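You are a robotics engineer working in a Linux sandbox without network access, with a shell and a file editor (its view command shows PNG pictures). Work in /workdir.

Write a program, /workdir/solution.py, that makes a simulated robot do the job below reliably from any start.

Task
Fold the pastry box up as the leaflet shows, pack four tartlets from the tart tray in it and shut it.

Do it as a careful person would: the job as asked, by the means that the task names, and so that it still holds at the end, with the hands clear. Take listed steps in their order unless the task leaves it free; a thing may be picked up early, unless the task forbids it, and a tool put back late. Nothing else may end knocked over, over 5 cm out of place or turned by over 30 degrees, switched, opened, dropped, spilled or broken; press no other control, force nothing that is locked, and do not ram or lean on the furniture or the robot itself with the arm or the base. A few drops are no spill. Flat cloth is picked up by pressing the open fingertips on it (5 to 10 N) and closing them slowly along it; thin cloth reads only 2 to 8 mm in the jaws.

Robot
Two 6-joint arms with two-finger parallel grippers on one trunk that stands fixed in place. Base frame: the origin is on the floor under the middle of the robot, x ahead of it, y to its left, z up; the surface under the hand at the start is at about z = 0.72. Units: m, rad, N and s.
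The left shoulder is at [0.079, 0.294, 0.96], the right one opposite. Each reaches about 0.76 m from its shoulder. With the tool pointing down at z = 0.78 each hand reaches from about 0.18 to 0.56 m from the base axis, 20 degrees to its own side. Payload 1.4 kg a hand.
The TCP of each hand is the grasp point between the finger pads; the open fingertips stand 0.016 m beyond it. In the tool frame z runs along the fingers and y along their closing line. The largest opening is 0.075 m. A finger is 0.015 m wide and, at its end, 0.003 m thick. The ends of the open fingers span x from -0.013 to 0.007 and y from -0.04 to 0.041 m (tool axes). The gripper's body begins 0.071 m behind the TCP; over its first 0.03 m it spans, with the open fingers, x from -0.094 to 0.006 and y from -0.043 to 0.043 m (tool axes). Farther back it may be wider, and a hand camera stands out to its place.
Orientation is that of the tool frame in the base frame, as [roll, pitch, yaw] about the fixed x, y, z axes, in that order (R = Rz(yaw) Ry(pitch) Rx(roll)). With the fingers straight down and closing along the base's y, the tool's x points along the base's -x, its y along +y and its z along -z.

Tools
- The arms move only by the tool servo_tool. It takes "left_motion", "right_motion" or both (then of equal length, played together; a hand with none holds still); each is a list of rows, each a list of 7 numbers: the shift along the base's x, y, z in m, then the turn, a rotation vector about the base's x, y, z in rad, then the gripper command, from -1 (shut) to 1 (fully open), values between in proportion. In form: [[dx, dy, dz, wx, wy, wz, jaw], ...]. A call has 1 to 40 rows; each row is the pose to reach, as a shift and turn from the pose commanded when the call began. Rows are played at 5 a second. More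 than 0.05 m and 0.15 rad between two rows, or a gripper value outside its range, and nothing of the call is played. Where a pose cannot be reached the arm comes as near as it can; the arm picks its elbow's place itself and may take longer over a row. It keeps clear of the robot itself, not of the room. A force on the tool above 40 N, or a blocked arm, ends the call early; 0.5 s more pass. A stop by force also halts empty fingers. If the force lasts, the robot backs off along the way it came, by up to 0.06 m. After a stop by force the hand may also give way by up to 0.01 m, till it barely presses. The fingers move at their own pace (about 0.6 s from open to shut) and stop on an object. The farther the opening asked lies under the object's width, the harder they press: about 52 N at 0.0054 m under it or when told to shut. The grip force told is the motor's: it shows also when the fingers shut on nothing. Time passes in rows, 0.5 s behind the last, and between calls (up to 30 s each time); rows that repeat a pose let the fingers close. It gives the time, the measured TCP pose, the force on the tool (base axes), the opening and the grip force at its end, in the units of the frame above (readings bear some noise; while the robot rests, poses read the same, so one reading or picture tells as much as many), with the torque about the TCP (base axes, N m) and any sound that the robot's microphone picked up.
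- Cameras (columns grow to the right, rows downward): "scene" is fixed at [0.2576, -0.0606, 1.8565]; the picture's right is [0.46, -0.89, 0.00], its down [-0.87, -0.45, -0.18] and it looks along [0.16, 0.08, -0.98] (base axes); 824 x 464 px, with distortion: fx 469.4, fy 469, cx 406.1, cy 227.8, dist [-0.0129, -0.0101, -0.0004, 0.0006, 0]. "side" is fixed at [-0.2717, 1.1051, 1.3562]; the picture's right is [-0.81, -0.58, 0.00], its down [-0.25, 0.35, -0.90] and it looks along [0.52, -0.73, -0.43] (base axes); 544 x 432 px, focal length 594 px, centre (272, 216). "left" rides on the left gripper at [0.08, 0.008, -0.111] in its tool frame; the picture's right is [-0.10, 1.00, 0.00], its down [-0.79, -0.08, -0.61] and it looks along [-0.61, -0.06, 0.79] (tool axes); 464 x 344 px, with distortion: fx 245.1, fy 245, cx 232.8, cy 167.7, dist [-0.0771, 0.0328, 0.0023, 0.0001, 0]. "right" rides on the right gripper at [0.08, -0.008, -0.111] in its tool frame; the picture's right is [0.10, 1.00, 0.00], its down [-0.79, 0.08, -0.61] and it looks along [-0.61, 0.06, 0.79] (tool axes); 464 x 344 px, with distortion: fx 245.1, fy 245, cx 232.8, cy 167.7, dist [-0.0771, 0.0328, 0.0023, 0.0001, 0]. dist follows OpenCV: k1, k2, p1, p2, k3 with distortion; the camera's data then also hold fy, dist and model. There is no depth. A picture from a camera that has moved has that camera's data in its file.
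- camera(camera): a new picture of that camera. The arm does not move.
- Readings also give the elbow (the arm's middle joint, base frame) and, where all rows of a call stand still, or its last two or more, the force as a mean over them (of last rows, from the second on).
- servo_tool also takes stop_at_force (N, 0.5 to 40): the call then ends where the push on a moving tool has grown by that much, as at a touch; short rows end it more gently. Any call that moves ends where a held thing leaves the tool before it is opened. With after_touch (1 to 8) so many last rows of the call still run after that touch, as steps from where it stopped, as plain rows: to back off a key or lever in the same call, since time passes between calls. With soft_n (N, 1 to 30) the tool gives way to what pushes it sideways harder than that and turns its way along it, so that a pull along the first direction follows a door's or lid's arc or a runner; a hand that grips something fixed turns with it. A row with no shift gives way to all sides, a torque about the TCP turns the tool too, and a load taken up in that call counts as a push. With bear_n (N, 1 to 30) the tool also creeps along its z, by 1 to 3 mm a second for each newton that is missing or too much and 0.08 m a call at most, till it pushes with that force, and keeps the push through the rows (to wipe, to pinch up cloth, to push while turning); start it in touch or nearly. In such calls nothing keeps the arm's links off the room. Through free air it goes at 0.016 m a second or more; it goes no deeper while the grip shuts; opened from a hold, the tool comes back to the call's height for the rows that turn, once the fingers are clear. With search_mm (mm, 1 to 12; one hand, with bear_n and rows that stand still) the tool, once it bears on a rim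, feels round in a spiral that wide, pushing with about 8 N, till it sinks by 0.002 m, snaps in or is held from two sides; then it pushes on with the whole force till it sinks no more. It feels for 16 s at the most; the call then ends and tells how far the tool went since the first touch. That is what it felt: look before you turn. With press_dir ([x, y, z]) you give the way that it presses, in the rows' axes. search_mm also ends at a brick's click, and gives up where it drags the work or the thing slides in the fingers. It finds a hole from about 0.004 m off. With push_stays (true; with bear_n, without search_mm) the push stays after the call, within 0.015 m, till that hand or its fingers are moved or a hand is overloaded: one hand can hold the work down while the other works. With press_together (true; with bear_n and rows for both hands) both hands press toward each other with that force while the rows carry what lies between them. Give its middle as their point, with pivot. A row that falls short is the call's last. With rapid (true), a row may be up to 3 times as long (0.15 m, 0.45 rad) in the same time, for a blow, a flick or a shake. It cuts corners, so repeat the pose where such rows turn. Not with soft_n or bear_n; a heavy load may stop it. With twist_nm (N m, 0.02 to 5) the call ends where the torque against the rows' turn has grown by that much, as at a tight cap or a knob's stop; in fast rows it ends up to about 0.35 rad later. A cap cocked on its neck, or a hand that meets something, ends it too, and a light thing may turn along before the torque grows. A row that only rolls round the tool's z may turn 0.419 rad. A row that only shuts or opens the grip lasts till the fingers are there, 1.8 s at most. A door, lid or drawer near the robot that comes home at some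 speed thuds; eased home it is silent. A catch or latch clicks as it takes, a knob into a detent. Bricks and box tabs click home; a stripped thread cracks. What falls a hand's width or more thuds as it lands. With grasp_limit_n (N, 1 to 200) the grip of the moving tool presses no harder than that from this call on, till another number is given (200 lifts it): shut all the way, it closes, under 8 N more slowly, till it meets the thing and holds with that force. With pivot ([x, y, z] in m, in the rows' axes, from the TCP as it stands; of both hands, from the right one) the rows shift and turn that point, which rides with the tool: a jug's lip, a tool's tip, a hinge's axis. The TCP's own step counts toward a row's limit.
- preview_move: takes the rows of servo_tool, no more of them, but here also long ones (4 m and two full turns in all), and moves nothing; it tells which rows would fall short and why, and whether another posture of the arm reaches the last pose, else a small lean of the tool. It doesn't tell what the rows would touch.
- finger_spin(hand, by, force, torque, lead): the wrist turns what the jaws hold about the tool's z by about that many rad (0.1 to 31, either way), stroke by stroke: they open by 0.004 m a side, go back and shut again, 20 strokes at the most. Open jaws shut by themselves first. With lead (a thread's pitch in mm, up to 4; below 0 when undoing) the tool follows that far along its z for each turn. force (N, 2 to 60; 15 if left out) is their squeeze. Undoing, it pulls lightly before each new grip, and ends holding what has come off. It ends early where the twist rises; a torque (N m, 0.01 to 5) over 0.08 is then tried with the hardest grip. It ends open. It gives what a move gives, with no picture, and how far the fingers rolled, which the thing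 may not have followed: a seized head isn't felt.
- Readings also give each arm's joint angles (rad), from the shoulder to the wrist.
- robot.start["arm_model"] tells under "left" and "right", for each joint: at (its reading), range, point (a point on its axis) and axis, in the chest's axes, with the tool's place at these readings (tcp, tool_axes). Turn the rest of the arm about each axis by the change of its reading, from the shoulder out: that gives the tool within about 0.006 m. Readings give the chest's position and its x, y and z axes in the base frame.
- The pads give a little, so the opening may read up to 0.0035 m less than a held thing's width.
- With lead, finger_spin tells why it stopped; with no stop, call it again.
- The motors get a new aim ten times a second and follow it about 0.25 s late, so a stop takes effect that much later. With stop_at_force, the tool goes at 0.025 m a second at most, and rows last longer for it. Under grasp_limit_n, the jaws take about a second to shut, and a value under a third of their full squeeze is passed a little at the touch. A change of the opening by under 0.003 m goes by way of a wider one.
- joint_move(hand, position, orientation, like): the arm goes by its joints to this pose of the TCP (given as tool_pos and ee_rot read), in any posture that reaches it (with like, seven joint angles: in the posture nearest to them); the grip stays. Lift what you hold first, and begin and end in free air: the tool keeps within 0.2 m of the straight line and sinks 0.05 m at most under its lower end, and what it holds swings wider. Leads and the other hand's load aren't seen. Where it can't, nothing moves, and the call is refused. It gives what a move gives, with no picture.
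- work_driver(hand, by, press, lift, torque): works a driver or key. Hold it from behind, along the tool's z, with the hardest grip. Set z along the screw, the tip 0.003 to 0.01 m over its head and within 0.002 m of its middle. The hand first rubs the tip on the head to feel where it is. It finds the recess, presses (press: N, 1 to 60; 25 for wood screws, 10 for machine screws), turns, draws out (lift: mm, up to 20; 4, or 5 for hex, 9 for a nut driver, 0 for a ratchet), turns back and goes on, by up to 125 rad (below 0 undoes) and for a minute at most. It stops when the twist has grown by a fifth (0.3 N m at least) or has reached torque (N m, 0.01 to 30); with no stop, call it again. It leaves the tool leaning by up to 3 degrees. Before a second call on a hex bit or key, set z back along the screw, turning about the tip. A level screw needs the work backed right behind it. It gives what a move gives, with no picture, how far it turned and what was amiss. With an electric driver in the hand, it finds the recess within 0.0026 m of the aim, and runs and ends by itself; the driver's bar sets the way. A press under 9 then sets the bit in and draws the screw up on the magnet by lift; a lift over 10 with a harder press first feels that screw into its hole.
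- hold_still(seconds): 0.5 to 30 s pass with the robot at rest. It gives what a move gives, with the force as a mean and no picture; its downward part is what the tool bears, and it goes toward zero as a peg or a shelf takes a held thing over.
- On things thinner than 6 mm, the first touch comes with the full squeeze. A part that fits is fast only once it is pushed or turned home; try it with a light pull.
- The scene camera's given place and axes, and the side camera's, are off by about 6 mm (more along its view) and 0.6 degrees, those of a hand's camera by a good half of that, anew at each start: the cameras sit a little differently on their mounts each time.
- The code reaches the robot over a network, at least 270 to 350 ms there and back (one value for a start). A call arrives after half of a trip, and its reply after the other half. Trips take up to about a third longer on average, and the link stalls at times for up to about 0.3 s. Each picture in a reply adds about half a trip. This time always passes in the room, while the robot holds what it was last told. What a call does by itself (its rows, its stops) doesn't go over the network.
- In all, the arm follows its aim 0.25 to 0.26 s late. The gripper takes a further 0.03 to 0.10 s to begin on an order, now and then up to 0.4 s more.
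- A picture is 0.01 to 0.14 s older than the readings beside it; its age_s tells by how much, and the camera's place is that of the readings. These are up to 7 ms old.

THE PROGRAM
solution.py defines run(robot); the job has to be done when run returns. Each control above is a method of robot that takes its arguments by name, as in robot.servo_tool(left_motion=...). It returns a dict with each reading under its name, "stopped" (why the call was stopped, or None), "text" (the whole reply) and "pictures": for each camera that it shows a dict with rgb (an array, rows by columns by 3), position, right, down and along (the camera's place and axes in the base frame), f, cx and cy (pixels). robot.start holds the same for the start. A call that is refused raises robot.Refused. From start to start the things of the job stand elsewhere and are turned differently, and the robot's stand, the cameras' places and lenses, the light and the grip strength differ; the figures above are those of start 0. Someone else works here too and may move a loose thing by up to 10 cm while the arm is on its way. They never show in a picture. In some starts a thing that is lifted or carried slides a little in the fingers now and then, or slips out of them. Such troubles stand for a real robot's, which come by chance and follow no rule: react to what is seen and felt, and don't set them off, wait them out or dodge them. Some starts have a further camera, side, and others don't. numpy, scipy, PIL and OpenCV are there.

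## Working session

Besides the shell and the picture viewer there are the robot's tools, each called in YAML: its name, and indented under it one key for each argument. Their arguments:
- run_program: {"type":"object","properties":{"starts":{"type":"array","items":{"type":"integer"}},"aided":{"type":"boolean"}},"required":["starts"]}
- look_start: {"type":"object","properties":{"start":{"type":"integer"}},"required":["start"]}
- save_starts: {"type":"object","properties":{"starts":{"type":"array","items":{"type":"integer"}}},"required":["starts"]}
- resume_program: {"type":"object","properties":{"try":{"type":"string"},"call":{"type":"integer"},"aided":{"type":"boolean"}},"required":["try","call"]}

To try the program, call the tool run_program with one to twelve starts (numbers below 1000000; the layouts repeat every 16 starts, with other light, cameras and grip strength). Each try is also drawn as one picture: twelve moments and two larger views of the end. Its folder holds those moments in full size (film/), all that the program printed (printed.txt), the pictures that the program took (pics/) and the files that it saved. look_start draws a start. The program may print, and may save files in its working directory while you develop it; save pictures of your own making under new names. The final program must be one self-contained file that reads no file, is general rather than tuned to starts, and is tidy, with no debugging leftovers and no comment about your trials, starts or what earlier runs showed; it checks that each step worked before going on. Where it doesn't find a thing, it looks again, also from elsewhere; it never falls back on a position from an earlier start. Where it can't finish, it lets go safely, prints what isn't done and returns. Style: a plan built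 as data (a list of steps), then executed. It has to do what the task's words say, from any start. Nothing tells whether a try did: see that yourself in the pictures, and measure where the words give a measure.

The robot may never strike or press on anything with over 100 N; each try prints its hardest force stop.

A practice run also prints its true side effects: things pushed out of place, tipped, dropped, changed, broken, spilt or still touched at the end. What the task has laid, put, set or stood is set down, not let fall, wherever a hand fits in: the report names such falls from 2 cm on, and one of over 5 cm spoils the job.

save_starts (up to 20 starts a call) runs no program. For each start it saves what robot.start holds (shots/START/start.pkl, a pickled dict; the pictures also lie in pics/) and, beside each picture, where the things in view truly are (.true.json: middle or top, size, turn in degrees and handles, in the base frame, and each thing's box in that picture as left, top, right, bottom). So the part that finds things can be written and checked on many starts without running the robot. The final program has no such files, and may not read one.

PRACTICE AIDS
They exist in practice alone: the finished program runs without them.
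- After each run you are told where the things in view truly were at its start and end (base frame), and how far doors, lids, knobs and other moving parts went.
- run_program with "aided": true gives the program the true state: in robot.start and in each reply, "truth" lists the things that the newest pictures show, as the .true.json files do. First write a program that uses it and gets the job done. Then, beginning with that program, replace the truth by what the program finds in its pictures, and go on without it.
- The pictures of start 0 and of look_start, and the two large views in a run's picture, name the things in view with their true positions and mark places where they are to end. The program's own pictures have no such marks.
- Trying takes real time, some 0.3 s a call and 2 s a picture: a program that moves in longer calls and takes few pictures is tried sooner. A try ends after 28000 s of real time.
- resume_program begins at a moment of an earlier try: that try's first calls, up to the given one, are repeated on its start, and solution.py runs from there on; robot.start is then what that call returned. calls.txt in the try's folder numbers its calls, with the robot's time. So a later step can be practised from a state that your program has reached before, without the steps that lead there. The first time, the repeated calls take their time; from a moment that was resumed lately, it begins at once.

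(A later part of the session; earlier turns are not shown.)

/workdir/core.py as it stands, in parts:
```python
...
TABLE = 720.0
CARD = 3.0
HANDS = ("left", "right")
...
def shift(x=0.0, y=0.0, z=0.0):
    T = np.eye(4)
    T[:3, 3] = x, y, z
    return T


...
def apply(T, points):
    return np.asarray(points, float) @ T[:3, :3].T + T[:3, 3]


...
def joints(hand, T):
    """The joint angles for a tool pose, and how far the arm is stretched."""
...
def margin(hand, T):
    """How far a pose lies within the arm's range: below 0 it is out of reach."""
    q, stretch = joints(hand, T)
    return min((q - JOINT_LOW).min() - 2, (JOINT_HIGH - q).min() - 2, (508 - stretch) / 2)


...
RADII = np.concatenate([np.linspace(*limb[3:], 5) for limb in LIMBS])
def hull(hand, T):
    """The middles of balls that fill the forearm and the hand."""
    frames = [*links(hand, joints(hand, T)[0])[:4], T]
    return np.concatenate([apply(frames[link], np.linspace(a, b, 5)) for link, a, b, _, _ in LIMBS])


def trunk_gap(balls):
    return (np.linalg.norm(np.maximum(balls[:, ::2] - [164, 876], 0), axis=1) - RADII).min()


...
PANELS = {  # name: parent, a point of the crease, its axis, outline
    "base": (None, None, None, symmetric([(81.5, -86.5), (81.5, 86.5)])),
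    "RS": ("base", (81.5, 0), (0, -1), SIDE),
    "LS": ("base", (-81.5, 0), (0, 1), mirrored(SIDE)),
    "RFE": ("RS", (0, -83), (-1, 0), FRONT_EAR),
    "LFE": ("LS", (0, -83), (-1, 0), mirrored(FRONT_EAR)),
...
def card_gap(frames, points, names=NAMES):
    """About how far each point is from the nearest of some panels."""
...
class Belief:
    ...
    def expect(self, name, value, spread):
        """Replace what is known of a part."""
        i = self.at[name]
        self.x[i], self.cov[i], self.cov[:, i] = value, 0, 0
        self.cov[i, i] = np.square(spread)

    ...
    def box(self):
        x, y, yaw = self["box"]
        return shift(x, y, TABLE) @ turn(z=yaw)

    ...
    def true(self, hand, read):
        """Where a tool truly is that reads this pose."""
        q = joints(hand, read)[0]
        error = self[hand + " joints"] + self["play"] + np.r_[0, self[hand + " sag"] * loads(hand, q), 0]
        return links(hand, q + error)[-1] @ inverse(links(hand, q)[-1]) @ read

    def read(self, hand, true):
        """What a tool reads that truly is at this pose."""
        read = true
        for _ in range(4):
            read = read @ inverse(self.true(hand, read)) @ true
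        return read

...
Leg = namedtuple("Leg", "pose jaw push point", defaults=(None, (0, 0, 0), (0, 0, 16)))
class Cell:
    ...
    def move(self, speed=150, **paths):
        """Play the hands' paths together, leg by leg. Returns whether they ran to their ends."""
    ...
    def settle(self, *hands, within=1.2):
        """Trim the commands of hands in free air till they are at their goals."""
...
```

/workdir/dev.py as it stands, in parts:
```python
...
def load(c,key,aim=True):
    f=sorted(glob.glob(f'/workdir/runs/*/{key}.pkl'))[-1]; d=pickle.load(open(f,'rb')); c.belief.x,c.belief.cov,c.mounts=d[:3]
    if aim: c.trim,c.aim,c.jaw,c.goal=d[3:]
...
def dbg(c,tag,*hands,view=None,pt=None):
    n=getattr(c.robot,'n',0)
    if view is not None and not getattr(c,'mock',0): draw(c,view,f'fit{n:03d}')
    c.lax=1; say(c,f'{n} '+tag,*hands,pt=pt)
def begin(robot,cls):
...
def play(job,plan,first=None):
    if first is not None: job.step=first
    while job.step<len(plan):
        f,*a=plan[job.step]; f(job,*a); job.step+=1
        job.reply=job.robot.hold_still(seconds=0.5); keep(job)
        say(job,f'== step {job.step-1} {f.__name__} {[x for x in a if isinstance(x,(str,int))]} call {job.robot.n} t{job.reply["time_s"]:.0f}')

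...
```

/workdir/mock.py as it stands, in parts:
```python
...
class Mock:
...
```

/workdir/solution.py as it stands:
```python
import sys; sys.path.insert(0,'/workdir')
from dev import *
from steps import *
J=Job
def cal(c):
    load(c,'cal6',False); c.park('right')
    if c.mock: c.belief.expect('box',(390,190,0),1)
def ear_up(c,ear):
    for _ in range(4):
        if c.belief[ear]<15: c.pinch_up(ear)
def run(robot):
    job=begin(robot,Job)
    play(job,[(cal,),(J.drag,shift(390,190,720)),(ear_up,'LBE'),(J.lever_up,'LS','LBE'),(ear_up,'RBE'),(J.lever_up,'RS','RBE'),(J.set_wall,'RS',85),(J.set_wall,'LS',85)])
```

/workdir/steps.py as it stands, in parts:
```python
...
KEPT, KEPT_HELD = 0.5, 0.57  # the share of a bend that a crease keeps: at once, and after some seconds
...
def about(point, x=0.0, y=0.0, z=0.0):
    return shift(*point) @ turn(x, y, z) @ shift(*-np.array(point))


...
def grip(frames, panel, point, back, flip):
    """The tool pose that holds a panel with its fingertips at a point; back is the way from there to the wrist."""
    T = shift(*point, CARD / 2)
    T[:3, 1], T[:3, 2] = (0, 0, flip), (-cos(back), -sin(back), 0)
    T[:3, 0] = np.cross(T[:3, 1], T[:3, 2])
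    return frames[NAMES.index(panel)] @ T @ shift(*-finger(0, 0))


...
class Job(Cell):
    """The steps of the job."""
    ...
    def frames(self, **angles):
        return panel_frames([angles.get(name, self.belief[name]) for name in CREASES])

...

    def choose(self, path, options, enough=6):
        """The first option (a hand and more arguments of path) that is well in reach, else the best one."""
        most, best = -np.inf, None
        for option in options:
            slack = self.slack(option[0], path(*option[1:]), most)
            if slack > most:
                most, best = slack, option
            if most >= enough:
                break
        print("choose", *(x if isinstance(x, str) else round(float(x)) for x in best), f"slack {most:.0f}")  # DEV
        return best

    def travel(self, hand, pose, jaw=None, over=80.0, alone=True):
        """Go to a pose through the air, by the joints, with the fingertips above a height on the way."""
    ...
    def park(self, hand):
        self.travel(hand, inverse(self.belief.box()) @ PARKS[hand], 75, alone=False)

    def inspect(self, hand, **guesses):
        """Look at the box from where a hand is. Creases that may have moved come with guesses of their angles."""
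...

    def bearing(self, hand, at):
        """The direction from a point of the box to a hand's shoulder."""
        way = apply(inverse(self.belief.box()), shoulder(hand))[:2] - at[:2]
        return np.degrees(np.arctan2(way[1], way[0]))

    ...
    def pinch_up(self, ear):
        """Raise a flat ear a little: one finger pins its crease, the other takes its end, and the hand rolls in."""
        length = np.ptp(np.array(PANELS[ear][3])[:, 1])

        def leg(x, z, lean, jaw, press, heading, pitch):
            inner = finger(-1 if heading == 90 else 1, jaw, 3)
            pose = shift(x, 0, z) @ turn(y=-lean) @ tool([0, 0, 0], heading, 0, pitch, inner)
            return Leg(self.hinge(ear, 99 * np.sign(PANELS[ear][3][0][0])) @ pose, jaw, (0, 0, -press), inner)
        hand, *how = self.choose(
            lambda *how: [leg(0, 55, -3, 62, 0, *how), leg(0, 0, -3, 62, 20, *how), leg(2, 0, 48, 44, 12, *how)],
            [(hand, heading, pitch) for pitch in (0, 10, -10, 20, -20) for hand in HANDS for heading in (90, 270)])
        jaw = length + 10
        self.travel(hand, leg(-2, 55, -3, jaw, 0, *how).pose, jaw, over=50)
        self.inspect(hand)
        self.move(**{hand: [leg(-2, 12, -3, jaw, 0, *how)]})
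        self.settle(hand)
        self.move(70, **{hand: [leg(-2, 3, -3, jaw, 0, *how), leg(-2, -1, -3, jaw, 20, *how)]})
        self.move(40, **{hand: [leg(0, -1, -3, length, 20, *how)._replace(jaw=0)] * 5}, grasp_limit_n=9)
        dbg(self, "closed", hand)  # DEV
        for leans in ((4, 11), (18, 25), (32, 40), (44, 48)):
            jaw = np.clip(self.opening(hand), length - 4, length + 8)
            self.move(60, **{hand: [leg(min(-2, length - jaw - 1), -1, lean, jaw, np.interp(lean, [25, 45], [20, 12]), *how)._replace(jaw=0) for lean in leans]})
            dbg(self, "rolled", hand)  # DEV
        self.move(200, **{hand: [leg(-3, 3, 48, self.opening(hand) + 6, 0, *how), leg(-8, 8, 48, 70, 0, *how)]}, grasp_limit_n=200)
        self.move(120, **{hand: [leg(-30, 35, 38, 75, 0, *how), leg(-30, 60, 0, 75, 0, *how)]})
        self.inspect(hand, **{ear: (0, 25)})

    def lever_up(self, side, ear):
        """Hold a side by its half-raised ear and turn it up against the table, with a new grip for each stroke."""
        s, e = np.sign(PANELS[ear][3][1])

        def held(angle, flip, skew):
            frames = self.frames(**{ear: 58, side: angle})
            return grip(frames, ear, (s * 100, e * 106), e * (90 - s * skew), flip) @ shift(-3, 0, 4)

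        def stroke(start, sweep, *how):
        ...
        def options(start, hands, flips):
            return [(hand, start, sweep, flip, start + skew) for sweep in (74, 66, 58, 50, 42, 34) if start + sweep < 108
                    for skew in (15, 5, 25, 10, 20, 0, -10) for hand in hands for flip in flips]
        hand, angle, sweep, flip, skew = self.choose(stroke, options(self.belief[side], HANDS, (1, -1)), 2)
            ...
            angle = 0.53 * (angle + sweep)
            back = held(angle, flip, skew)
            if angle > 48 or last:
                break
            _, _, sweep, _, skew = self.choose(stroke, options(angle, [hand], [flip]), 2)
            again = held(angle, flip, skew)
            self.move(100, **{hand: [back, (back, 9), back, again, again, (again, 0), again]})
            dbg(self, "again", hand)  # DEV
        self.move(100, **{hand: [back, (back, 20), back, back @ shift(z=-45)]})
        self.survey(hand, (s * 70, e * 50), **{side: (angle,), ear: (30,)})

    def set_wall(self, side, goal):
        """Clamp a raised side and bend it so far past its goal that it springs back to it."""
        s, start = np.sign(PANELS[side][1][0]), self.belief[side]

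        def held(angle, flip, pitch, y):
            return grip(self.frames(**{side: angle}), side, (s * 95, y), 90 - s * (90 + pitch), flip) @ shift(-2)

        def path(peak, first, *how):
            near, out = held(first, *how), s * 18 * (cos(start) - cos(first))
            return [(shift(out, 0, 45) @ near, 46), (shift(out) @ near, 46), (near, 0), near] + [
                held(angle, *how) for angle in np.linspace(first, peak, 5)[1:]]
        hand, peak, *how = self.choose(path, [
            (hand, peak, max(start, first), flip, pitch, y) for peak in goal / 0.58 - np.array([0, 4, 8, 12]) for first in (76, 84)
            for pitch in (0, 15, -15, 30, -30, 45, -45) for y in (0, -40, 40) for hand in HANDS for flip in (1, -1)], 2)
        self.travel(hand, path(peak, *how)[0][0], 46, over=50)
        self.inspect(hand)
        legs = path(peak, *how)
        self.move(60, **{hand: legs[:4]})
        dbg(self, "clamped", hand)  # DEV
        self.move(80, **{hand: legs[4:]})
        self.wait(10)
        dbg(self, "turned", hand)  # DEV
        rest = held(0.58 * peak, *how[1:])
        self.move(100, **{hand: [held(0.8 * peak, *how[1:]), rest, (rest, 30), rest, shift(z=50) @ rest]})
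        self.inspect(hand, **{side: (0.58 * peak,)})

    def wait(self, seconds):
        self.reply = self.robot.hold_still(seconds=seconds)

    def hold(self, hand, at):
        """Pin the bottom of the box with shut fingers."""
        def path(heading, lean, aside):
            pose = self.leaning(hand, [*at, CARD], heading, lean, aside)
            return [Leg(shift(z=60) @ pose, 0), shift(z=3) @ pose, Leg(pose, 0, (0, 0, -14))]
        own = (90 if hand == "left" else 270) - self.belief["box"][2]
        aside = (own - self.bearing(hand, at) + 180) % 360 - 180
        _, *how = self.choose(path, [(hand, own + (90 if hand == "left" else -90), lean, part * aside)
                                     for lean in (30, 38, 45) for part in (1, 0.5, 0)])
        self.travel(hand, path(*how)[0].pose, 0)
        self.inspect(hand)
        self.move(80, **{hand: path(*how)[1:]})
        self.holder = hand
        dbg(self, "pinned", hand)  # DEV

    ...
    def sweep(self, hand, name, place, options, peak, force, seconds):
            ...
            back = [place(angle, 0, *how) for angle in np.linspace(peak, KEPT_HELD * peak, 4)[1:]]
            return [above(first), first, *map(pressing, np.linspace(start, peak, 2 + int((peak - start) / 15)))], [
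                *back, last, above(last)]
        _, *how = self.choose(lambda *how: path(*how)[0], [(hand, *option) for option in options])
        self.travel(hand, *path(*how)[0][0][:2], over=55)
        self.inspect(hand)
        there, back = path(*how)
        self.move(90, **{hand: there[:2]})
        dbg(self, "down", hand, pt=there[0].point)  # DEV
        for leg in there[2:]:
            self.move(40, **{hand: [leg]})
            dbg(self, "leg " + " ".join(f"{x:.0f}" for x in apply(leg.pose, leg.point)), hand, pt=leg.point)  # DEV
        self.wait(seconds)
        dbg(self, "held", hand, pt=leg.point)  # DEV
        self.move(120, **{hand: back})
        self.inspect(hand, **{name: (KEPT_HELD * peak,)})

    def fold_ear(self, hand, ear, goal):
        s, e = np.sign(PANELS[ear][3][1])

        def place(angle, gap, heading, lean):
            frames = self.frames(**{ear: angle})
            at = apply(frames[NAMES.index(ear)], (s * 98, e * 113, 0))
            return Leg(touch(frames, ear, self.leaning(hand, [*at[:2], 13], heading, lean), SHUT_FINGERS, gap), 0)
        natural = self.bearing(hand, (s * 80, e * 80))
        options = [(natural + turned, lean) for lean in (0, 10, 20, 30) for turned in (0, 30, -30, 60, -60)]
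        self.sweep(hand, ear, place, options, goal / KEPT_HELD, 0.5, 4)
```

View /workdir/runs/059_start6/film.png

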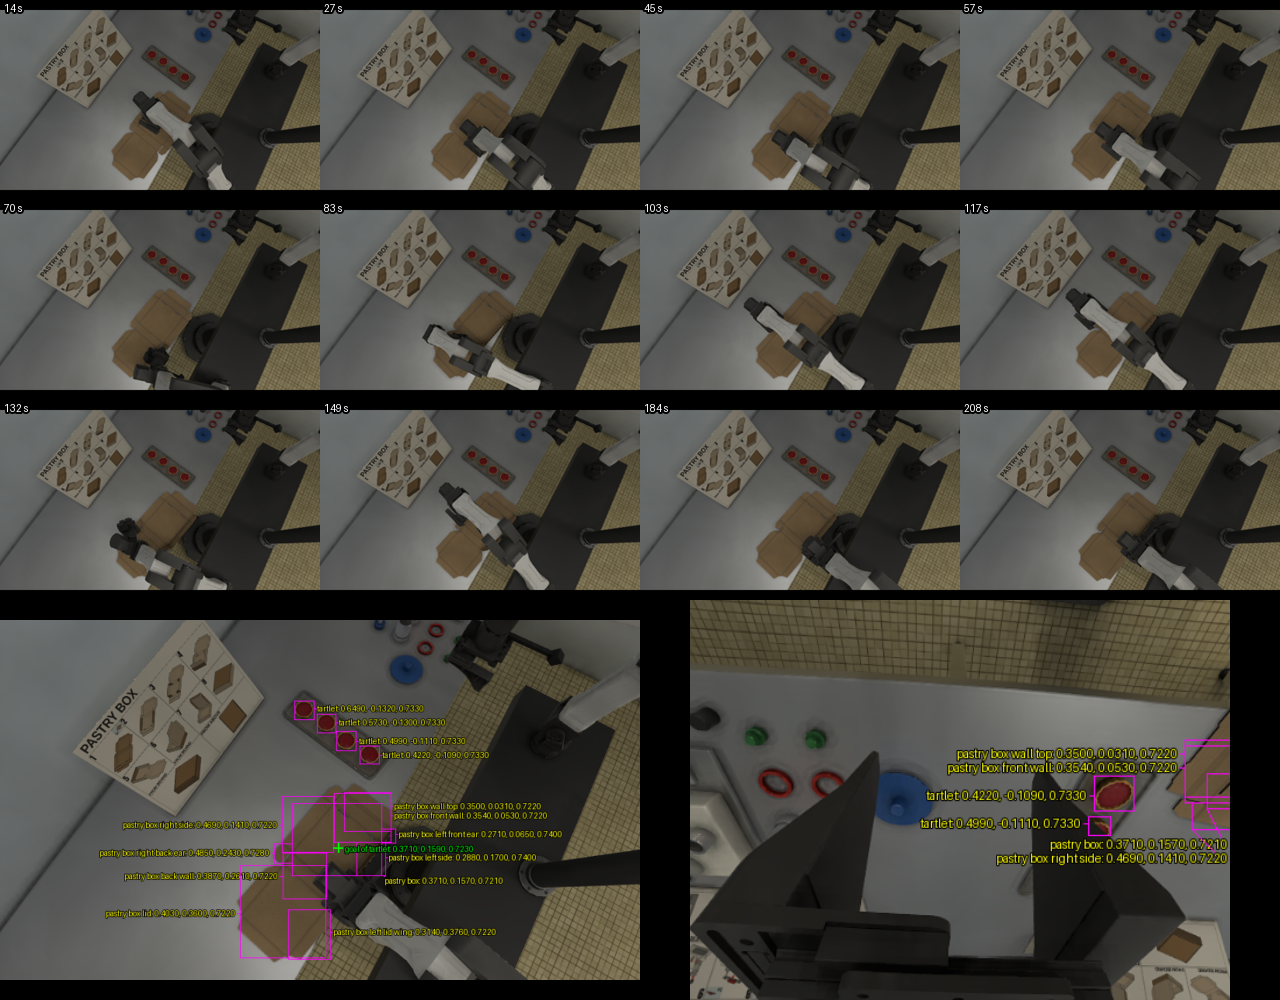

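```bash
cd /workdir; sed -n 66,77p runs/059_start6/calls.txt | cut -c1-250; python3 - <<'E'
import pickle
from steps import *
import dev
d=pickle.load(open('runs/059_start6/view069.pkl','rb'))
b=d['belief']; T=d['tool']
print(T, joints('left',T), b['box'])
print(hull('left',b.true('left',T))[:,2]-RADII-720)
L=pickle.load(open('runs/059_start6/log.pkl','rb'))
for h,aim,rd,F,tq,tag in L:
    if tag.split()[0] in('73','75','42'): print(tag,joints(h,aim)[0],joints(h,rd)[0],F,tq)
E
grep -n "72\|73" runs/059_start6/printed.txt | head; ls runs/059_start6 runs/059_start6/pics | head -80
```

```text
66 117.3 s camera
67 119.2 s hold_still
68 122.2 s servo_tool
69 122.6 s camera
70 124.2 s servo_tool
71 125.4 s servo_tool
72 126.4 s servo_tool
73 128.6 s servo_tool
74 132.2 s servo_tool
75 135.1 s hold_still
76 139.7 s servo_tool
77 142.1 s servo_tool
[[ -1.    0.2  -0.1 506.7]
 [  0.2   0.8  -0.5 258. ]
 [ -0.   -0.5  -0.9 780.1]
 [  0.    0.    0.    1. ]] (array([ 3.3, 72.4, 41.1, 75.5, 61.1, 18.7]), np.float64(501.5762003100587)) [370.1 165.5  -8.6]
[306.2 292.5 278.8 265.1 251.4 228.8 209.1 189.4 169.7 150.  136.6 146.1 155.7 165.2 174.8 138.  143.7 149.4 155.1 160.9 136.7 123.2 109.6  96.   82.5 151.2 138.2 125.1 112.1  99.   72.8  84.4  95.9 107.4 119.   49.9
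  56.2  62.5  68.9  75.2]
42 clamped [ 20.5  22.5 148.3  -7.3  51.1  16.1] [ 20.9  22.4 147.9  -7.7  48.7  15.5] [-0.8, 2.1, 6.2] [-0.14, -0.01, 0.0]
73 clamped [ 3.6 78.4 32.9 67.7 60.1 19. ] [ 3.6 78.4 32.9 67.7 60.1 19. ] [4.1, 0.9, 0.5] [0.06, 0.0, 0.02]
75 turned [  7.   38.7 128.1 -36.4  45.6  19.8] [  7.   38.7 129.6 -36.4  45.6  19.7] [0.6, -0.5, 0.3] [0.01, 0.0, 0.02]
41:  !! 72 stopped in row 1 (left hand): the force on the tool passed its limit at 40 N (the readings
42:  !! 73 stopped in row 7 (left hand): the force on the tool passed its limit at 40 N (the readings
43:73 clamped | l 138.4 122.5 18.2 F 4 2 0 w39.4 | box 4 -11 2 y-1 t0 RBE23 LBE29 LS50 
47:76 again | l 73.7 89.5 16.6 F -5 -1 0 w0.2 g45 | box 4 -11 2 y-1 t0 RBE23 LBE29 LS50 
59:93 clamped | l -82.4 36.9 13.6 F -0 -0 4 w1.9 g59 | box 23 -7 2 y-1 t0 LS72 LBE29 RBE18 
runs/059_start6:
calls.txt
film
film.png
fit010.png
fit021.png
fit023.png
fit035.png
fit038.png
fit050.png
fit053.png
fit066.png
fit069.png
fit081.png
fit084.png
fit089.png
fit092.png
fit097.png
log.pkl
pics
printed.txt
solution.py
state_0036.pkl
state_0051.pkl
state_0067.pkl
state_0082.pkl
state_0090.pkl
state_0098.pkl
view010.pkl
view021.pkl
view023.pkl
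view035.pkl
view038.pkl
view050.pkl
view053.pkl
view066.pkl
view069.pkl
view081.pkl
view084.pkl
view089.pkl
view092.pkl
view097.pkl

runs/059_start6/pics:
014_left.json
014_left.png
028_left.json
028_left.png
030_left.json
030_left.png
046_left.json
046_left.png
050_left.json
050_left.png
066_left.json
066_left.png
070_left.json
070_left.png
086_left.json
086_left.png
089_left.json
089_left.png
102_left.json
102_left.png
104_left.json
104_left.png
108_left.json
108_left.png
115_left.json
115_left.png
119_left.json
119_left.png
125_left.json
125_left.png
```

View /workdir/v/a.png

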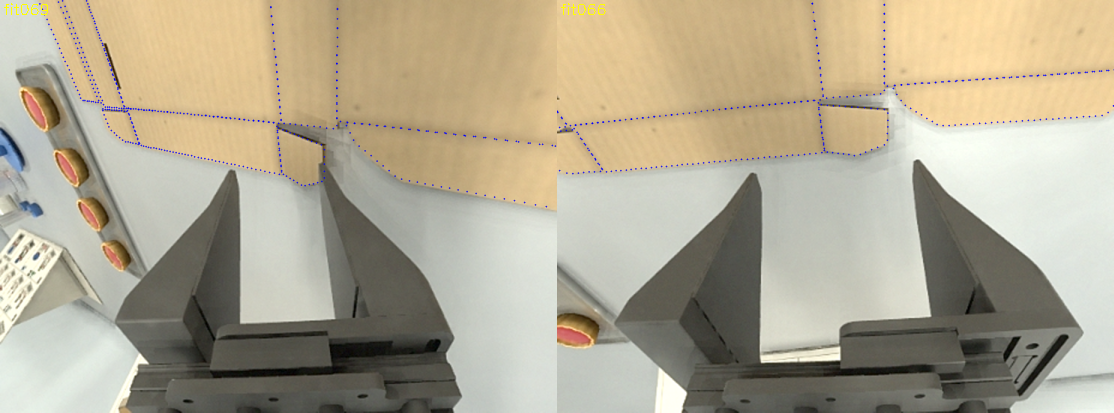

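```bash
cd /workdir; sed -i 's|(508 - stretch) / 2|(498 - stretch) / 2|' core.py
python3 - <<'E'
s=open('/workdir/steps.py').read()
s=s.replace("for skew in (15, 5, 25, 10, 20, 0, -10) for hand","for skew in (15, 5, 25, 10, 20, 0, -10, -20) for hand")
open('/workdir/steps.py','w').write(s)
E
cat > t6.py <<'E'
# where must the box stand for the lever strokes?
from steps import *
import mock,dev,io,contextlib
j=Job(mock.Mock(6))
def best(side,ear,hand,start):
    s,e=np.sign(PANELS[ear][3][1])
    def held(angle,flip,skew):
        return grip(j.frames(**{ear:58,side:angle}),ear,(s*100,e*106),e*(90-s*skew),flip)@shift(-3,0,4)
    out=(0,0,0)
    for flip in (1,-1):
        def ok(a,skew): 
            W=j.belief.box()@held(a,flip,skew); H=hull(hand,W)
            return min(margin(hand,W),trunk_gap(H)/2,((H[:,2]-RADII)[:-10].min()-TABLE-6)/2)>3
        for skew in (35,25,15,5,-5,-15):
            a=start
            while a<125 and ok(a,start+skew): a+=6
            out=max(out,(a-6-start,flip,skew))
    return out
for y in (60,120,180):
  for x in (340,380,420):
    j.belief.expect('box',(x,y,0),1)
    print(x,y,' '.join(f"{ear}{h[0]}:{best(ear[0]+'S',ear,h,0)[0]}/{best(ear[0]+'S',ear,h,35)[0]}" for ear in ('LBE','LFE','RBE','RFE') for h in HANDS))
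E
time python3 t6.py
```

```text
340 60 LBEl:12/18 LBEr:0/0 LFEl:0/0 LFEr:12/18 RBEl:66/66 RBEr:0/0 RFEl:0/0 RFEr:66/60
380 60 LBEl:24/42 LBEr:0/0 LFEl:0/0 LFEr:24/42 RBEl:54/60 RBEr:0/0 RFEl:0/0 RFEr:54/48
420 60 LBEl:48/72 LBEr:0/0 LFEl:0/30 LFEr:48/66 RBEl:48/48 RBEr:0/0 RFEl:0/0 RFEr:48/48
340 120 LBEl:12/18 LBEr:0/0 LFEl:0/0 LFEr:12/18 RBEl:66/66 RBEr:0/0 RFEl:0/18 RFEr:54/60
380 120 LBEl:24/42 LBEr:0/0 LFEl:0/18 LFEr:24/42 RBEl:54/60 RBEr:0/0 RFEl:0/0 RFEr:48/48
420 120 LBEl:48/72 LBEr:0/0 LFEl:12/48 LFEr:48/60 RBEl:48/48 RBEr:0/0 RFEl:0/0 RFEr:36/36
340 180 LBEl:12/18 LBEr:0/0 LFEl:6/12 LFEr:12/18 RBEl:66/66 RBEr:0/0 RFEl:36/36 RFEr:54/48
380 180 LBEl:24/42 LBEr:0/0 LFEl:12/30 LFEr:24/54 RBEl:54/60 RBEr:0/0 RFEl:0/0 RFEr:48/36
420 180 LBEl:48/72 LBEr:0/0 LFEl:24/54 LFEr:48/54 RBEl:48/48 RBEr:0/0 RFEl:0/0 RFEr:36/0
real	0m2.494s
user	0m2.588s
sys	0m0.076s
```

```bash
cd /workdir; python3 - <<'E'
s=open('steps.py').read()
s=s.replace('''    def choose(self, path, options, enough=6):
        """The first option (a hand and more arguments of path) that is well in reach, else the best one."""
        most, best = -np.inf, None
        for option in options:
            slack = self.slack(option[0], path(*option[1:]), most)
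''','''    def choose(self, path, options, enough=6, gap=None):
        """The first option (a hand and more arguments of path) that is well in reach, else the best one."""
        most, best = -np.inf, None
        for option in options:
            slack = self.slack(option[0], path(*option[1:]), most)
            if gap and slack > most:
                slack = min(slack, gap(*option) / 2)
''')
s=s.replace('''    def bearing(self''','''    def carry(self, hand, place):
        """Take the box, which a hand is clamping, to a place on the table."""
        self.belief.expect("box", place, [6, 6, 4])
        self.move(90, **{hand: [self.goal[hand]] * 2})

    def clearance(self, hand, pose, frames):
        """How far the forearm and the hand's body are from the card."""
        box = self.belief.box()
        return (card_gap(box @ frames, hull(hand, box @ pose)[:-10]) - RADII[:-10]).min()

    def bearing(self''')
s=s.replace('''    def set_wall(self, side, goal):''','''    def set_wall(self, side, goal, place=None):''')
s=s.replace('''        self.move(100, **{hand: [held(0.8 * peak, *how[1:]), rest, (rest, 30), rest, shift(z=50) @ rest]})
''','''        self.move(100, **{hand: [held(0.8 * peak, *how[1:]), rest]})
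        if place:
            self.carry(hand, place)
        self.move(100, **{hand: [(rest, 30), rest, shift(z=50) @ rest]})
''')
s=s.replace("def hold(self, hand, at):","def hold(self, hand, at, force=14):").replace("Leg(pose, 0, (0, 0, -14))]","Leg(pose, 0, (0, 0, -force))]")
s=s.replace('''        for leg in there[2:]:
            self.move(40, **{hand: [leg]})
            dbg(self, "leg " + " ".join(f"{x:.0f}" for x in apply(leg.pose, leg.point)), hand, pt=leg.point)  # DEV
        self.wait(seconds)
        dbg(self, "held", hand, pt=leg.point)  # DEV
''','''        self.move(50, **{hand: there[2:]})
        dbg(self, "swept", hand)  # DEV
        self.settle(hand, within=2)
        self.wait(seconds)
        dbg(self, "held", hand)  # DEV
''').replace('''        dbg(self, "down", hand, pt=there[0].point)  # DEV
''','')
s=s.replace("goal / KEPT_HELD, 0.5, 4)","goal / KEPT_HELD, 1.3, 4)")
s+='''
    def tip_over(self, wall, peak):
        """Clamp a side and tip the box over the crease of its front or back wall, so that the table bends the wall."""
        e = np.sign(PANELS[wall][1][1])

        def tipped(angle):
            return about((0, e * 86.5, CARD / 2), x=-e * angle)

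        def path(peak, side, flip, pitch, y):
            s = np.sign(PANELS[side][1][0])
            near = grip(self.frames(), side, (s * 93, y), 90 - s * (90 + pitch), flip) @ shift(-2)
            return [(shift(z=45) @ near, 30), (near, 30), (near, 0), near] + [
                Leg(tipped(angle) @ near, 0, (0, 0, -5 * angle / peak)) for angle in np.linspace(0, peak, 6)[1:]]

        def gap(hand, peak, *how):
            return min(self.clearance(hand, leg.pose, tipped(angle) @ self.frames(**{wall: angle}))
                       for leg, angle in zip(path(peak, *how)[4:], np.linspace(0, peak, 6)[1:]))
        hand, *how = self.choose(path, [(hand, peak - less, side, flip, -e * pitch, y) for less in (0, 10, 20) for y in (0, 40, -40)
                                        for pitch in (45, 30, 15, 0) for side in ("LS", "RS") for hand in HANDS for flip in (1, -1)], 4, gap)
        self.travel(hand, path(*how)[0][0], 30, over=50)
        self.inspect(hand)
        legs = path(*how)
        self.move(60, **{hand: legs[:4]})
        dbg(self, "clamped", hand)  # DEV
        self.move(80, **{hand: legs[4:]})
        self.wait(5)
        dbg(self, "tipped", hand)  # DEV
        self.move(80, **{hand: legs[:2:-1]})
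        dbg(self, "back", hand)  # DEV
        self.move(100, **{hand: [legs[1], legs[1], legs[0]]})
        self.inspect(hand, **{wall: (KEPT_HELD * how[0],)})
'''
open('steps.py','w').write(s)
E
cat > solution.py <<'E'
import sys; sys.path.insert(0,'/workdir')
from dev import *
from steps import *
J=Job
def cal(c):
    load(c,'cal6',False); c.park('right')
    if c.mock: c.belief.expect('box',(390,190,0),1)
def ear_up(c,ear):
    for _ in range(4):
        if c.belief[ear]<15: c.pinch_up(ear)
def run(robot):
    job=begin(robot,Job)
    play(job,[(cal,),(J.drag,shift(390,190,720)),(ear_up,'LBE'),(J.lever_up,'LS','LBE'),(ear_up,'RBE'),(J.lever_up,'RS','RBE'),(J.set_wall,'RS',85),(J.set_wall,'LS',85,(390,130,0)),
      (J.hold,'right',(0,-45)),(J.fold_ear,'left','LBE',80),(J.fold_ear,'left','RBE',80),(J.let_go,),(J.hold,'left',(0,40)),(J.fold_ear,'right','LFE',80),(J.fold_ear,'right','RFE',80),(J.let_go,),(J.tip_over,'FW',88)])
E
time python3 mock.py 6 2>&1 | head -30
```

```text
choose left 0 slack 39
choose left 90 0 slack 7
choose left 0 34 -1 5 slack 4
choose left 18 42 -1 23 slack 3
choose left 32 50 -1 42 slack 3
choose left 0 85 slack 37
choose left 90 10 slack 16
choose left 0 58 -1 5 slack 5
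choose left 31 58 -1 36 slack 7
choose left 47 58 -1 52 slack 7
choose left 0 85 slack 34
choose left 147 76 1 15 0 slack 4
choose left 143 76 -1 0 40 slack 3
choose right 180 30 41 slack 20
choose left 160 0 slack 11
choose left 168 0 slack 24
choose left 180 30 -68 slack 20
choose right -126 0 slack 9
choose right -140 20 slack 8
choose right 68 LS -1 15 40 slack 4
start 6 calls 91 rows 678
real	0m25.322s
user	0m27.998s
sys	0m0.568s
```

resume_program:
  try: "059_start6"
  call: 67
  aided: true

```text
start 6: the program crashed; ended at 125 s after 3 calls; force stops 0; side effects: none; picture: runs/060_start6/film.png
truly, at the start (base frame, m): pastry box middle [0.465, 0.142, 0.721], turned -3.0 degrees; tartlet middle [0.422, -0.109, 0.733], turned -98.0 degrees; pastry box inside top [0.465, 0.144, 0.723], turned -3.0 degrees; tartlet middle [0.499, -0.111, 0.733], turned -75.0 degrees; tartlet middle [0.649, -0.132, 0.733], turned -29.0 degrees; tartlet middle [0.573, -0.13, 0.733], turned -52.0 degrees; pastry box left front ear middle [0.359, 0.042, 0.721], turned to 0.0 degrees (shut 90.0, open 0.0); pastry box left side middle [0.365, 0.148, 0.721], turned to 0.0 degrees (shut 90.0, open 0.0); pastry box inner wall middle [0.456, -0.006, 0.721], turned to 0.0 degrees (shut 90.0, open 0.0); pastry box wall top middle [0.457, 0.015, 0.721], turned to 0.0 degrees (shut 90.0, open 0.0); pastry box left back ear middle [0.371, 0.252, 0.721], turned to 0.0 degrees (shut 90.0, open 0.0); tart tray middle [0.536, -0.12, 0.724], turned -98.0 degrees; pastry box front wall middle [0.459, 0.037, 0.721], turned to -0.0 degrees (shut 90.0, open 0.0); pastry box back wall middle [0.47, 0.247, 0.721], turned to -0.0 degrees (shut 90.0, open 0.0); hopper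 lid middle [0.46, -0.407, 0.736], turned -90.0 degrees; pastry box right front ear middle [0.558, 0.031, 0.721], turned to 0.0 degrees (shut 90.0, open 0.0)
truly, at the end (base frame, m): pastry box middle [0.428, 0.162, 0.721], turned 8.0 degrees; tartlet middle [0.422, -0.109, 0.733], turned -98.0 degrees; pastry box inside top [0.428, 0.164, 0.723], turned 8.0 degrees; tartlet middle [0.499, -0.111, 0.733], turned -75.0 degrees; tartlet middle [0.649, -0.132, 0.733], turned -29.0 degrees; tartlet middle [0.573, -0.13, 0.733], turned -52.0 degrees; pastry box right back ear middle [0.513, 0.279, 0.722], turned to 0.3 degrees (shut 90.0, open 0.0); pastry box back wall middle [0.414, 0.266, 0.722], turned to 0.0 degrees (shut 90.0, open 0.0); pastry box right side middle [0.527, 0.175, 0.722], turned to 0.3 degrees (shut 90.0, open 0.0); pastry box right lid wing middle [0.49, 0.38, 0.722], turned to 0.1 degrees (shut 90.0, open 0.0); pastry box lid middle [0.4, 0.365, 0.722], turned to -0.0 degrees (shut 90.0, open 0.0); pastry box left back ear middle [0.315, 0.251, 0.728], turned to 16.5 degrees (shut 90.0, open 0.0); pastry box right front ear middle [0.541, 0.07, 0.722], turned to 0.0 degrees (shut 90.0, open 0.0); pastry box left side middle [0.329, 0.148, 0.722], turned to 0.1 degrees (shut 90.0, open 0.0); pastry box left lid wing middle [0.31, 0.356, 0.722], turned to 0.1 degrees (shut 90.0, open 0.0); pastry box front wall middle [0.442, 0.057, 0.722], turned to 0.4 degrees (shut 90.0, open 0.0)
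truly, parts that move: pastry box left front ear turns from 90 (shut) to 0 (open) degrees: 0 at the start, 0 to 0 on the way, 0 at the end; pastry box left side turns from 90 (shut) to 0 (open) degrees: 0 at the start, -0.1 to 0.1 on the way, 0.1 at the end; pastry box inner wall turns from 90 (shut) to 0 (open) degrees: 0 at the start, 0 to 0 on the way, -0 at the end; pastry box wall top turns from 90 (shut) to 0 (open) degrees: 0 at the start, 0 to 0 on the way, 0 at the end; pastry box left back ear turns from 90 (shut) to 0 (open) degrees: 0 at the start, 0 to 52 on the way, 16.5 at the end; pastry box front wall turns from 90 (shut) to 0 (open) degrees: -0 at the start, -0 to 0.4 on the way, 0.4 at the end; pastry box back wall turns from 90 (shut) to 0 (open) degrees: -0 at the start, -0.1 to 0.4 on the way, 0 at the end; pastry box right front ear turns from 90 (shut) to 0 (open) degrees: 0 at the start, 0 to 0 on the way, 0 at the end
resumed 059_start6/state_0067.pkl 0.0400
choose left 0 50 -1 0 slack 8
Traceback (most recent call last):
  File "solution.py", line 13, in run
    play(job,[(cal,),(J.drag,shift(390,190,720)),(ear_up,'LBE'),(J.lever_up,'LS','LBE'),(ear_up,'RBE'),(J.lever_up,'RS','RBE'),(J.set_wall,'RS',85),(J.set_wall,'LS',85,(390,130,0)),
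    ~~~~^^^^^^^^^^^^^^^^^^^^^^^^^^^^^^^^^^^^^^^^^^^^^^^^^^^^^^^^^^^^^^^^^^^^^^^^^^^^^^^^^^^^^^^^^^^^^^^^^^^^^^^^^^^^^^^^^^^^^^^^^^^^^^^^^^^^^^^^^^^^^^^^^^^^^^^^^^^^^^^^^^^^^^^^^^^^^
  File "/workdir/dev.py", line 127, in play
    f,*a=plan[job.step]; f(job,*a); job.step+=1
                         ~^^^^^^^^
  File "/workdir/steps.py", line 235, in lever_up
    self.travel(hand, shift(0, e * 20, 35) @ held(angle, flip, skew), 40, over=45)
    ~~~~~~~~~~~^^^^^^^^^^^^^^^^^^^^^^^^^^^^^^^^^^^^^^^^^^^^^^^^^^^^^^^^^^^^^^^^^^^
  File "/workdir/steps.py", line 110, in travel
    raise Failed(f"the {hand} hand did not get to its place")
core.Failed: the left hand did not get to its place
```

```bash
cd /workdir; python3 - <<'E'
s=open('steps.py').read()
s=s.replace("self.move(70, **{hand: [leg(-2, 3, -3, jaw, 0, *how), leg(-2, -1, -3, jaw, 20, *how)]})","self.move(45, **{hand: [leg(-2, 3, -3, jaw, 0, *how), leg(-2, -1, -3, jaw, 20, *how)]})")
s=s.replace("def lever_up(self, side, ear):","def lever_up(self, side, ear, place=None):")
s=s.replace('''        self.move(100, **{hand: [back, (back, 20), back, back @ shift(z=-45)]})
''','''        self.move(100, **{hand: [back]})
        if place:
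            self.carry(hand, place)
        self.move(100, **{hand: [(back, 20), back, back @ shift(z=-45)]})
''')
open('steps.py','w').write(s)
s=open('solution.py').read()
s=s.replace("(J.lever_up,'LS','LBE')","(J.lever_up,'LS','LBE',(365,150,0))").replace("(J.lever_up,'RS','RBE')","(J.lever_up,'RS','RBE',(385,150,0))")
open('solution.py','w').write(s)
E
```

```text
(no output)
```

resume_program:
  try: "039_start6"
  call: 8
  aided: true

```text
start 6: the program ran to its end; ended at 390 s after 163 calls; force stops 0; side effects: none; picture: runs/061_start6/film.png
truly, at the start (base frame, m): pastry box middle [0.465, 0.142, 0.721], turned -3.0 degrees; tartlet middle [0.422, -0.109, 0.733], turned -98.0 degrees; pastry box inside top [0.465, 0.144, 0.723], turned -3.0 degrees; tartlet middle [0.499, -0.111, 0.733], turned -75.0 degrees; tartlet middle [0.649, -0.132, 0.733], turned -29.0 degrees; tartlet middle [0.573, -0.13, 0.733], turned -52.0 degrees; pastry box left front ear middle [0.359, 0.042, 0.721], turned to 0.0 degrees (shut 90.0, open 0.0); pastry box left side middle [0.365, 0.148, 0.721], turned to 0.0 degrees (shut 90.0, open 0.0); pastry box inner wall middle [0.456, -0.006, 0.721], turned to 0.0 degrees (shut 90.0, open 0.0); pastry box wall top middle [0.457, 0.015, 0.721], turned to 0.0 degrees (shut 90.0, open 0.0); pastry box left back ear middle [0.371, 0.252, 0.721], turned to 0.0 degrees (shut 90.0, open 0.0); tart tray middle [0.536, -0.12, 0.724], turned -98.0 degrees; pastry box front wall middle [0.459, 0.037, 0.721], turned to -0.0 degrees (shut 90.0, open 0.0); pastry box back wall middle [0.47, 0.247, 0.721], turned to -0.0 degrees (shut 90.0, open 0.0); hopper lid middle [0.46, -0.407, 0.736], turned -90.0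 degrees; pastry box right front ear middle [0.558, 0.031, 0.721], turned to 0.0 degrees (shut 90.0, open 0.0)
truly, at the end (base frame, m): pastry box middle [0.428, 0.115, 0.721], turned -4.0 degrees; tartlet middle [0.421, -0.134, 0.733], turned -93.0 degrees; pastry box inside top [0.428, 0.117, 0.723], turned -4.0 degrees; tartlet middle [0.497, -0.129, 0.733], turned -70.0 degrees; tartlet middle [0.649, -0.137, 0.733], turned -24.0 degrees; tartlet middle [0.572, -0.141, 0.733], turned -47.0 degrees; pastry box left side middle [0.343, 0.121, 0.74], turned to 79.9 degrees (shut 90.0, open 0.0); pastry box left back ear middle [0.37, 0.207, 0.743], turned to 77.9 degrees (shut 90.0, open 0.0); pastry box back wall middle [0.435, 0.22, 0.722], turned to 0.0 degrees (shut 90.0, open 0.0); pastry box left front ear middle [0.354, 0.024, 0.743], turned to 54.5 degrees (shut 90.0, open 0.0); pastry box right back ear middle [0.498, 0.195, 0.744], turned to 85.2 degrees (shut 90.0, open 0.0); pastry box front wall middle [0.42, 0.011, 0.727], turned to 18.6 degrees (shut 90.0, open 0.0); pastry box right side middle [0.513, 0.109, 0.74], turned to 77.9 degrees (shut 90.0, open 0.0); pastry box left lid wing middle [0.352, 0.329, 0.722], turned to 1.2 degrees (shut 90.0, open 0.0); pastry box wall top middle [0.418, -0.009, 0.735], turned to 6.0 degrees (shut 90.0, open 0.0); pastry box right front ear middle [0.484, 0.024, 0.744], turned to 81.1 degrees (shut 90.0, open 0.0)
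truly, parts that move: pastry box left front ear turns from 90 (shut) to 0 (open) degrees: 0 at the start, -3.1 to 95 on the way, 54.5 at the end; pastry box left side turns from 90 (shut) to 0 (open) degrees: 0 at the start, -0.2 to 136.7 on the way, 79.9 at the end; pastry box inner wall turns from 90 (shut) to 0 (open) degrees: 0 at the start, 0 to 1.7 on the way, 1 at the end; pastry box wall top turns from 90 (shut) to 0 (open) degrees: 0 at the start, 0 to 10 on the way, 6 at the end; pastry box left back ear turns from 90 (shut) to 0 (open) degrees: 0 at the start, -2.9 to 148.7 on the way, 77.9 at the end; pastry box front wall turns from 90 (shut) to 0 (open) degrees: -0 at the start, -0 to 47.6 on the way, 18.6 at the end; pastry box back wall turns from 90 (shut) to 0 (open) degrees: -0 at the start, -10.5 to 6.2 on the way, 0 at the end; pastry box right front ear turns from 90 (shut) to 0 (open) degrees: 0 at the start, -22.1 to 158.3 on the way, 81.1 at the end
.7 11.9 F -0 4 -0 w0.0 g40 | box 15 -14 1 y-3 t0 RBE81 LFE-1 LS77 RS86 RFE-9 
127 held | l 53.1 69.0 18.8 F 1 -1 4 w0.0 g40 | box 14 -15 1 y-3 t0 RBE146 RS88 LFE-1 LS77 RFE-9 LBE78 
129 see 0.99 d0.3  | box 15 -14 1 y-2 t0 RBE85 LFE-1 LS77 RFE-9 RS87 
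== step 10 fold_ear ['left', 'RBE', 80] call 130 t286 | box 15 -14 1 y-2 t0 RBE85 LFE-1 LS77 RFE-9 RS87 
== step 11 let_go [] call 132 t290 | box 16 -14 2 y-2 t0 RBE85 LFE-1 LS77 LBE78 RS87 
choose left 180 30 -70 slack 20
135 see 0.81 d0.4  | box 16 -13 2 y-2 t0 RBE85 LBE78 RS87 LS77 RFE-9 LFE-1 
136 pinned | l -2.8 45.4 -1.9 F -1 -0 13 w0.0 g40 | box 16 -13 1 y-2 t0 LBE78 RBE85 LS77 RS87 LFE-1 LW1 
== step 12 hold ['left'] call 137 t301 | box 16 -13 1 y-2 t0 LBE78 RBE85 LS77 RS87 LFE-1 LW1 
choose right -97 0 slack 7
139 see 0.80 d2.1  | box 12 -13 1 y-2 t0 LFE-1 LBE78 RBE85 LS77 RS87 
141 swept | r -76.4 -102.1 22.4 F -2 -7 2 w0.0 g45 | box 11 -12 1 y-3 t0 LFE92 LBE78 RBE85 LS92 RS87 
145 held | r -74.0 -98.8 18.9 F -2 -6 10 w0.0 g45 | box 12 -11 1 y-3 t0 LFE95 LBE78 RBE85 LS93 RS87 
147 see 0.79 d1.3  | box 11 -12 1 y-3 t0 LFE55 LBE78 RBE85 LS81 RS87 RFE-9 
== step 13 fold_ear ['right', 'LFE', 80] call 148 t327 | box 11 -12 1 y-3 t0 LFE55 LBE78 RBE85 LS81 RS87 RFE-9 
choose right -81 20 slack 7
150 see 0.68 d1.3  | box 12 -11 1 y-3 t0 RFE-9 LBE78 RBE85 LS81 RS87 
152 swept | r 71.7 -52.1 28.8 F -2 -1 0 w0.0 g45 | box 11 -11 1 y-3 t0 RFE158 RS78 LBE78 RBE85 LS81 LFE55 
156 held | r 60.7 -63.0 17.5 F -2 -2 -0 w0.0 g45 | box 11 -11 1 y-3 t0 RFE138 LBE78 RBE85 RS78 LS81 LFE55 
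158 see 0.77 d1.2  | box 11 -12 1 y-3 t0 RFE82 LBE78 RBE85 LS81 RS78 LFE55 
== step 14 fold_ear ['right', 'RFE', 80] call 159 t353 | box 11 -12 1 y-3 t0 RFE82 LBE78 RBE85 LS81 RS78 LFE55 
== step 15 let_go [] call 161 t357 | box 11 -12 2 y-3 t0 RFE82 RBE85 LBE78 LS81 LFE55 RS78 
choose right 68 LS -1 15 40 slack 1
164 see 0.96 d1.3  | box 10 -9 2 y-3 t0 LS81 LBE78 LFE55 RBE85 RS78 LW1 RFE82 
165 clamped | r -83.9 42.9 16.3 F -0 -1 1 w1.9 g59 | box 9 -9 2 y-3 t0 LS81 LBE78 LFE55 RBE85 LW1 RS78 
167 tipped | r -82.9 -47.8 122.7 F -0 1 3 w1.9 g58 | box 6 -67 81 y0 t57 LS79 LBE78 BW-1 LFE77 RBE85 FW48 WT9 LW1 RS78 IW1 
168 back | r -79.1 46.6 23.2 F -2 -5 -0 w1.8 g58 | box 15 -12 15 y-4 t8 LS80 LBE78 BW6 LFE54 RBE85 FW18 LW1 RS78 WT6 LID2 
170 see 0.98 d0.9  | box 12 -10 1 y-3 t0 LS80 LBE78 LFE54 RBE85 FW19 RS78 LW1 WT6 RFE81 
== step 16 tip_over ['FW', 88] call 171 t390 | box 12 -10 1 y-3 t0 LS80 LBE78 LFE54 RBE85 FW19 RS78 LW1 WT6 RFE81
```

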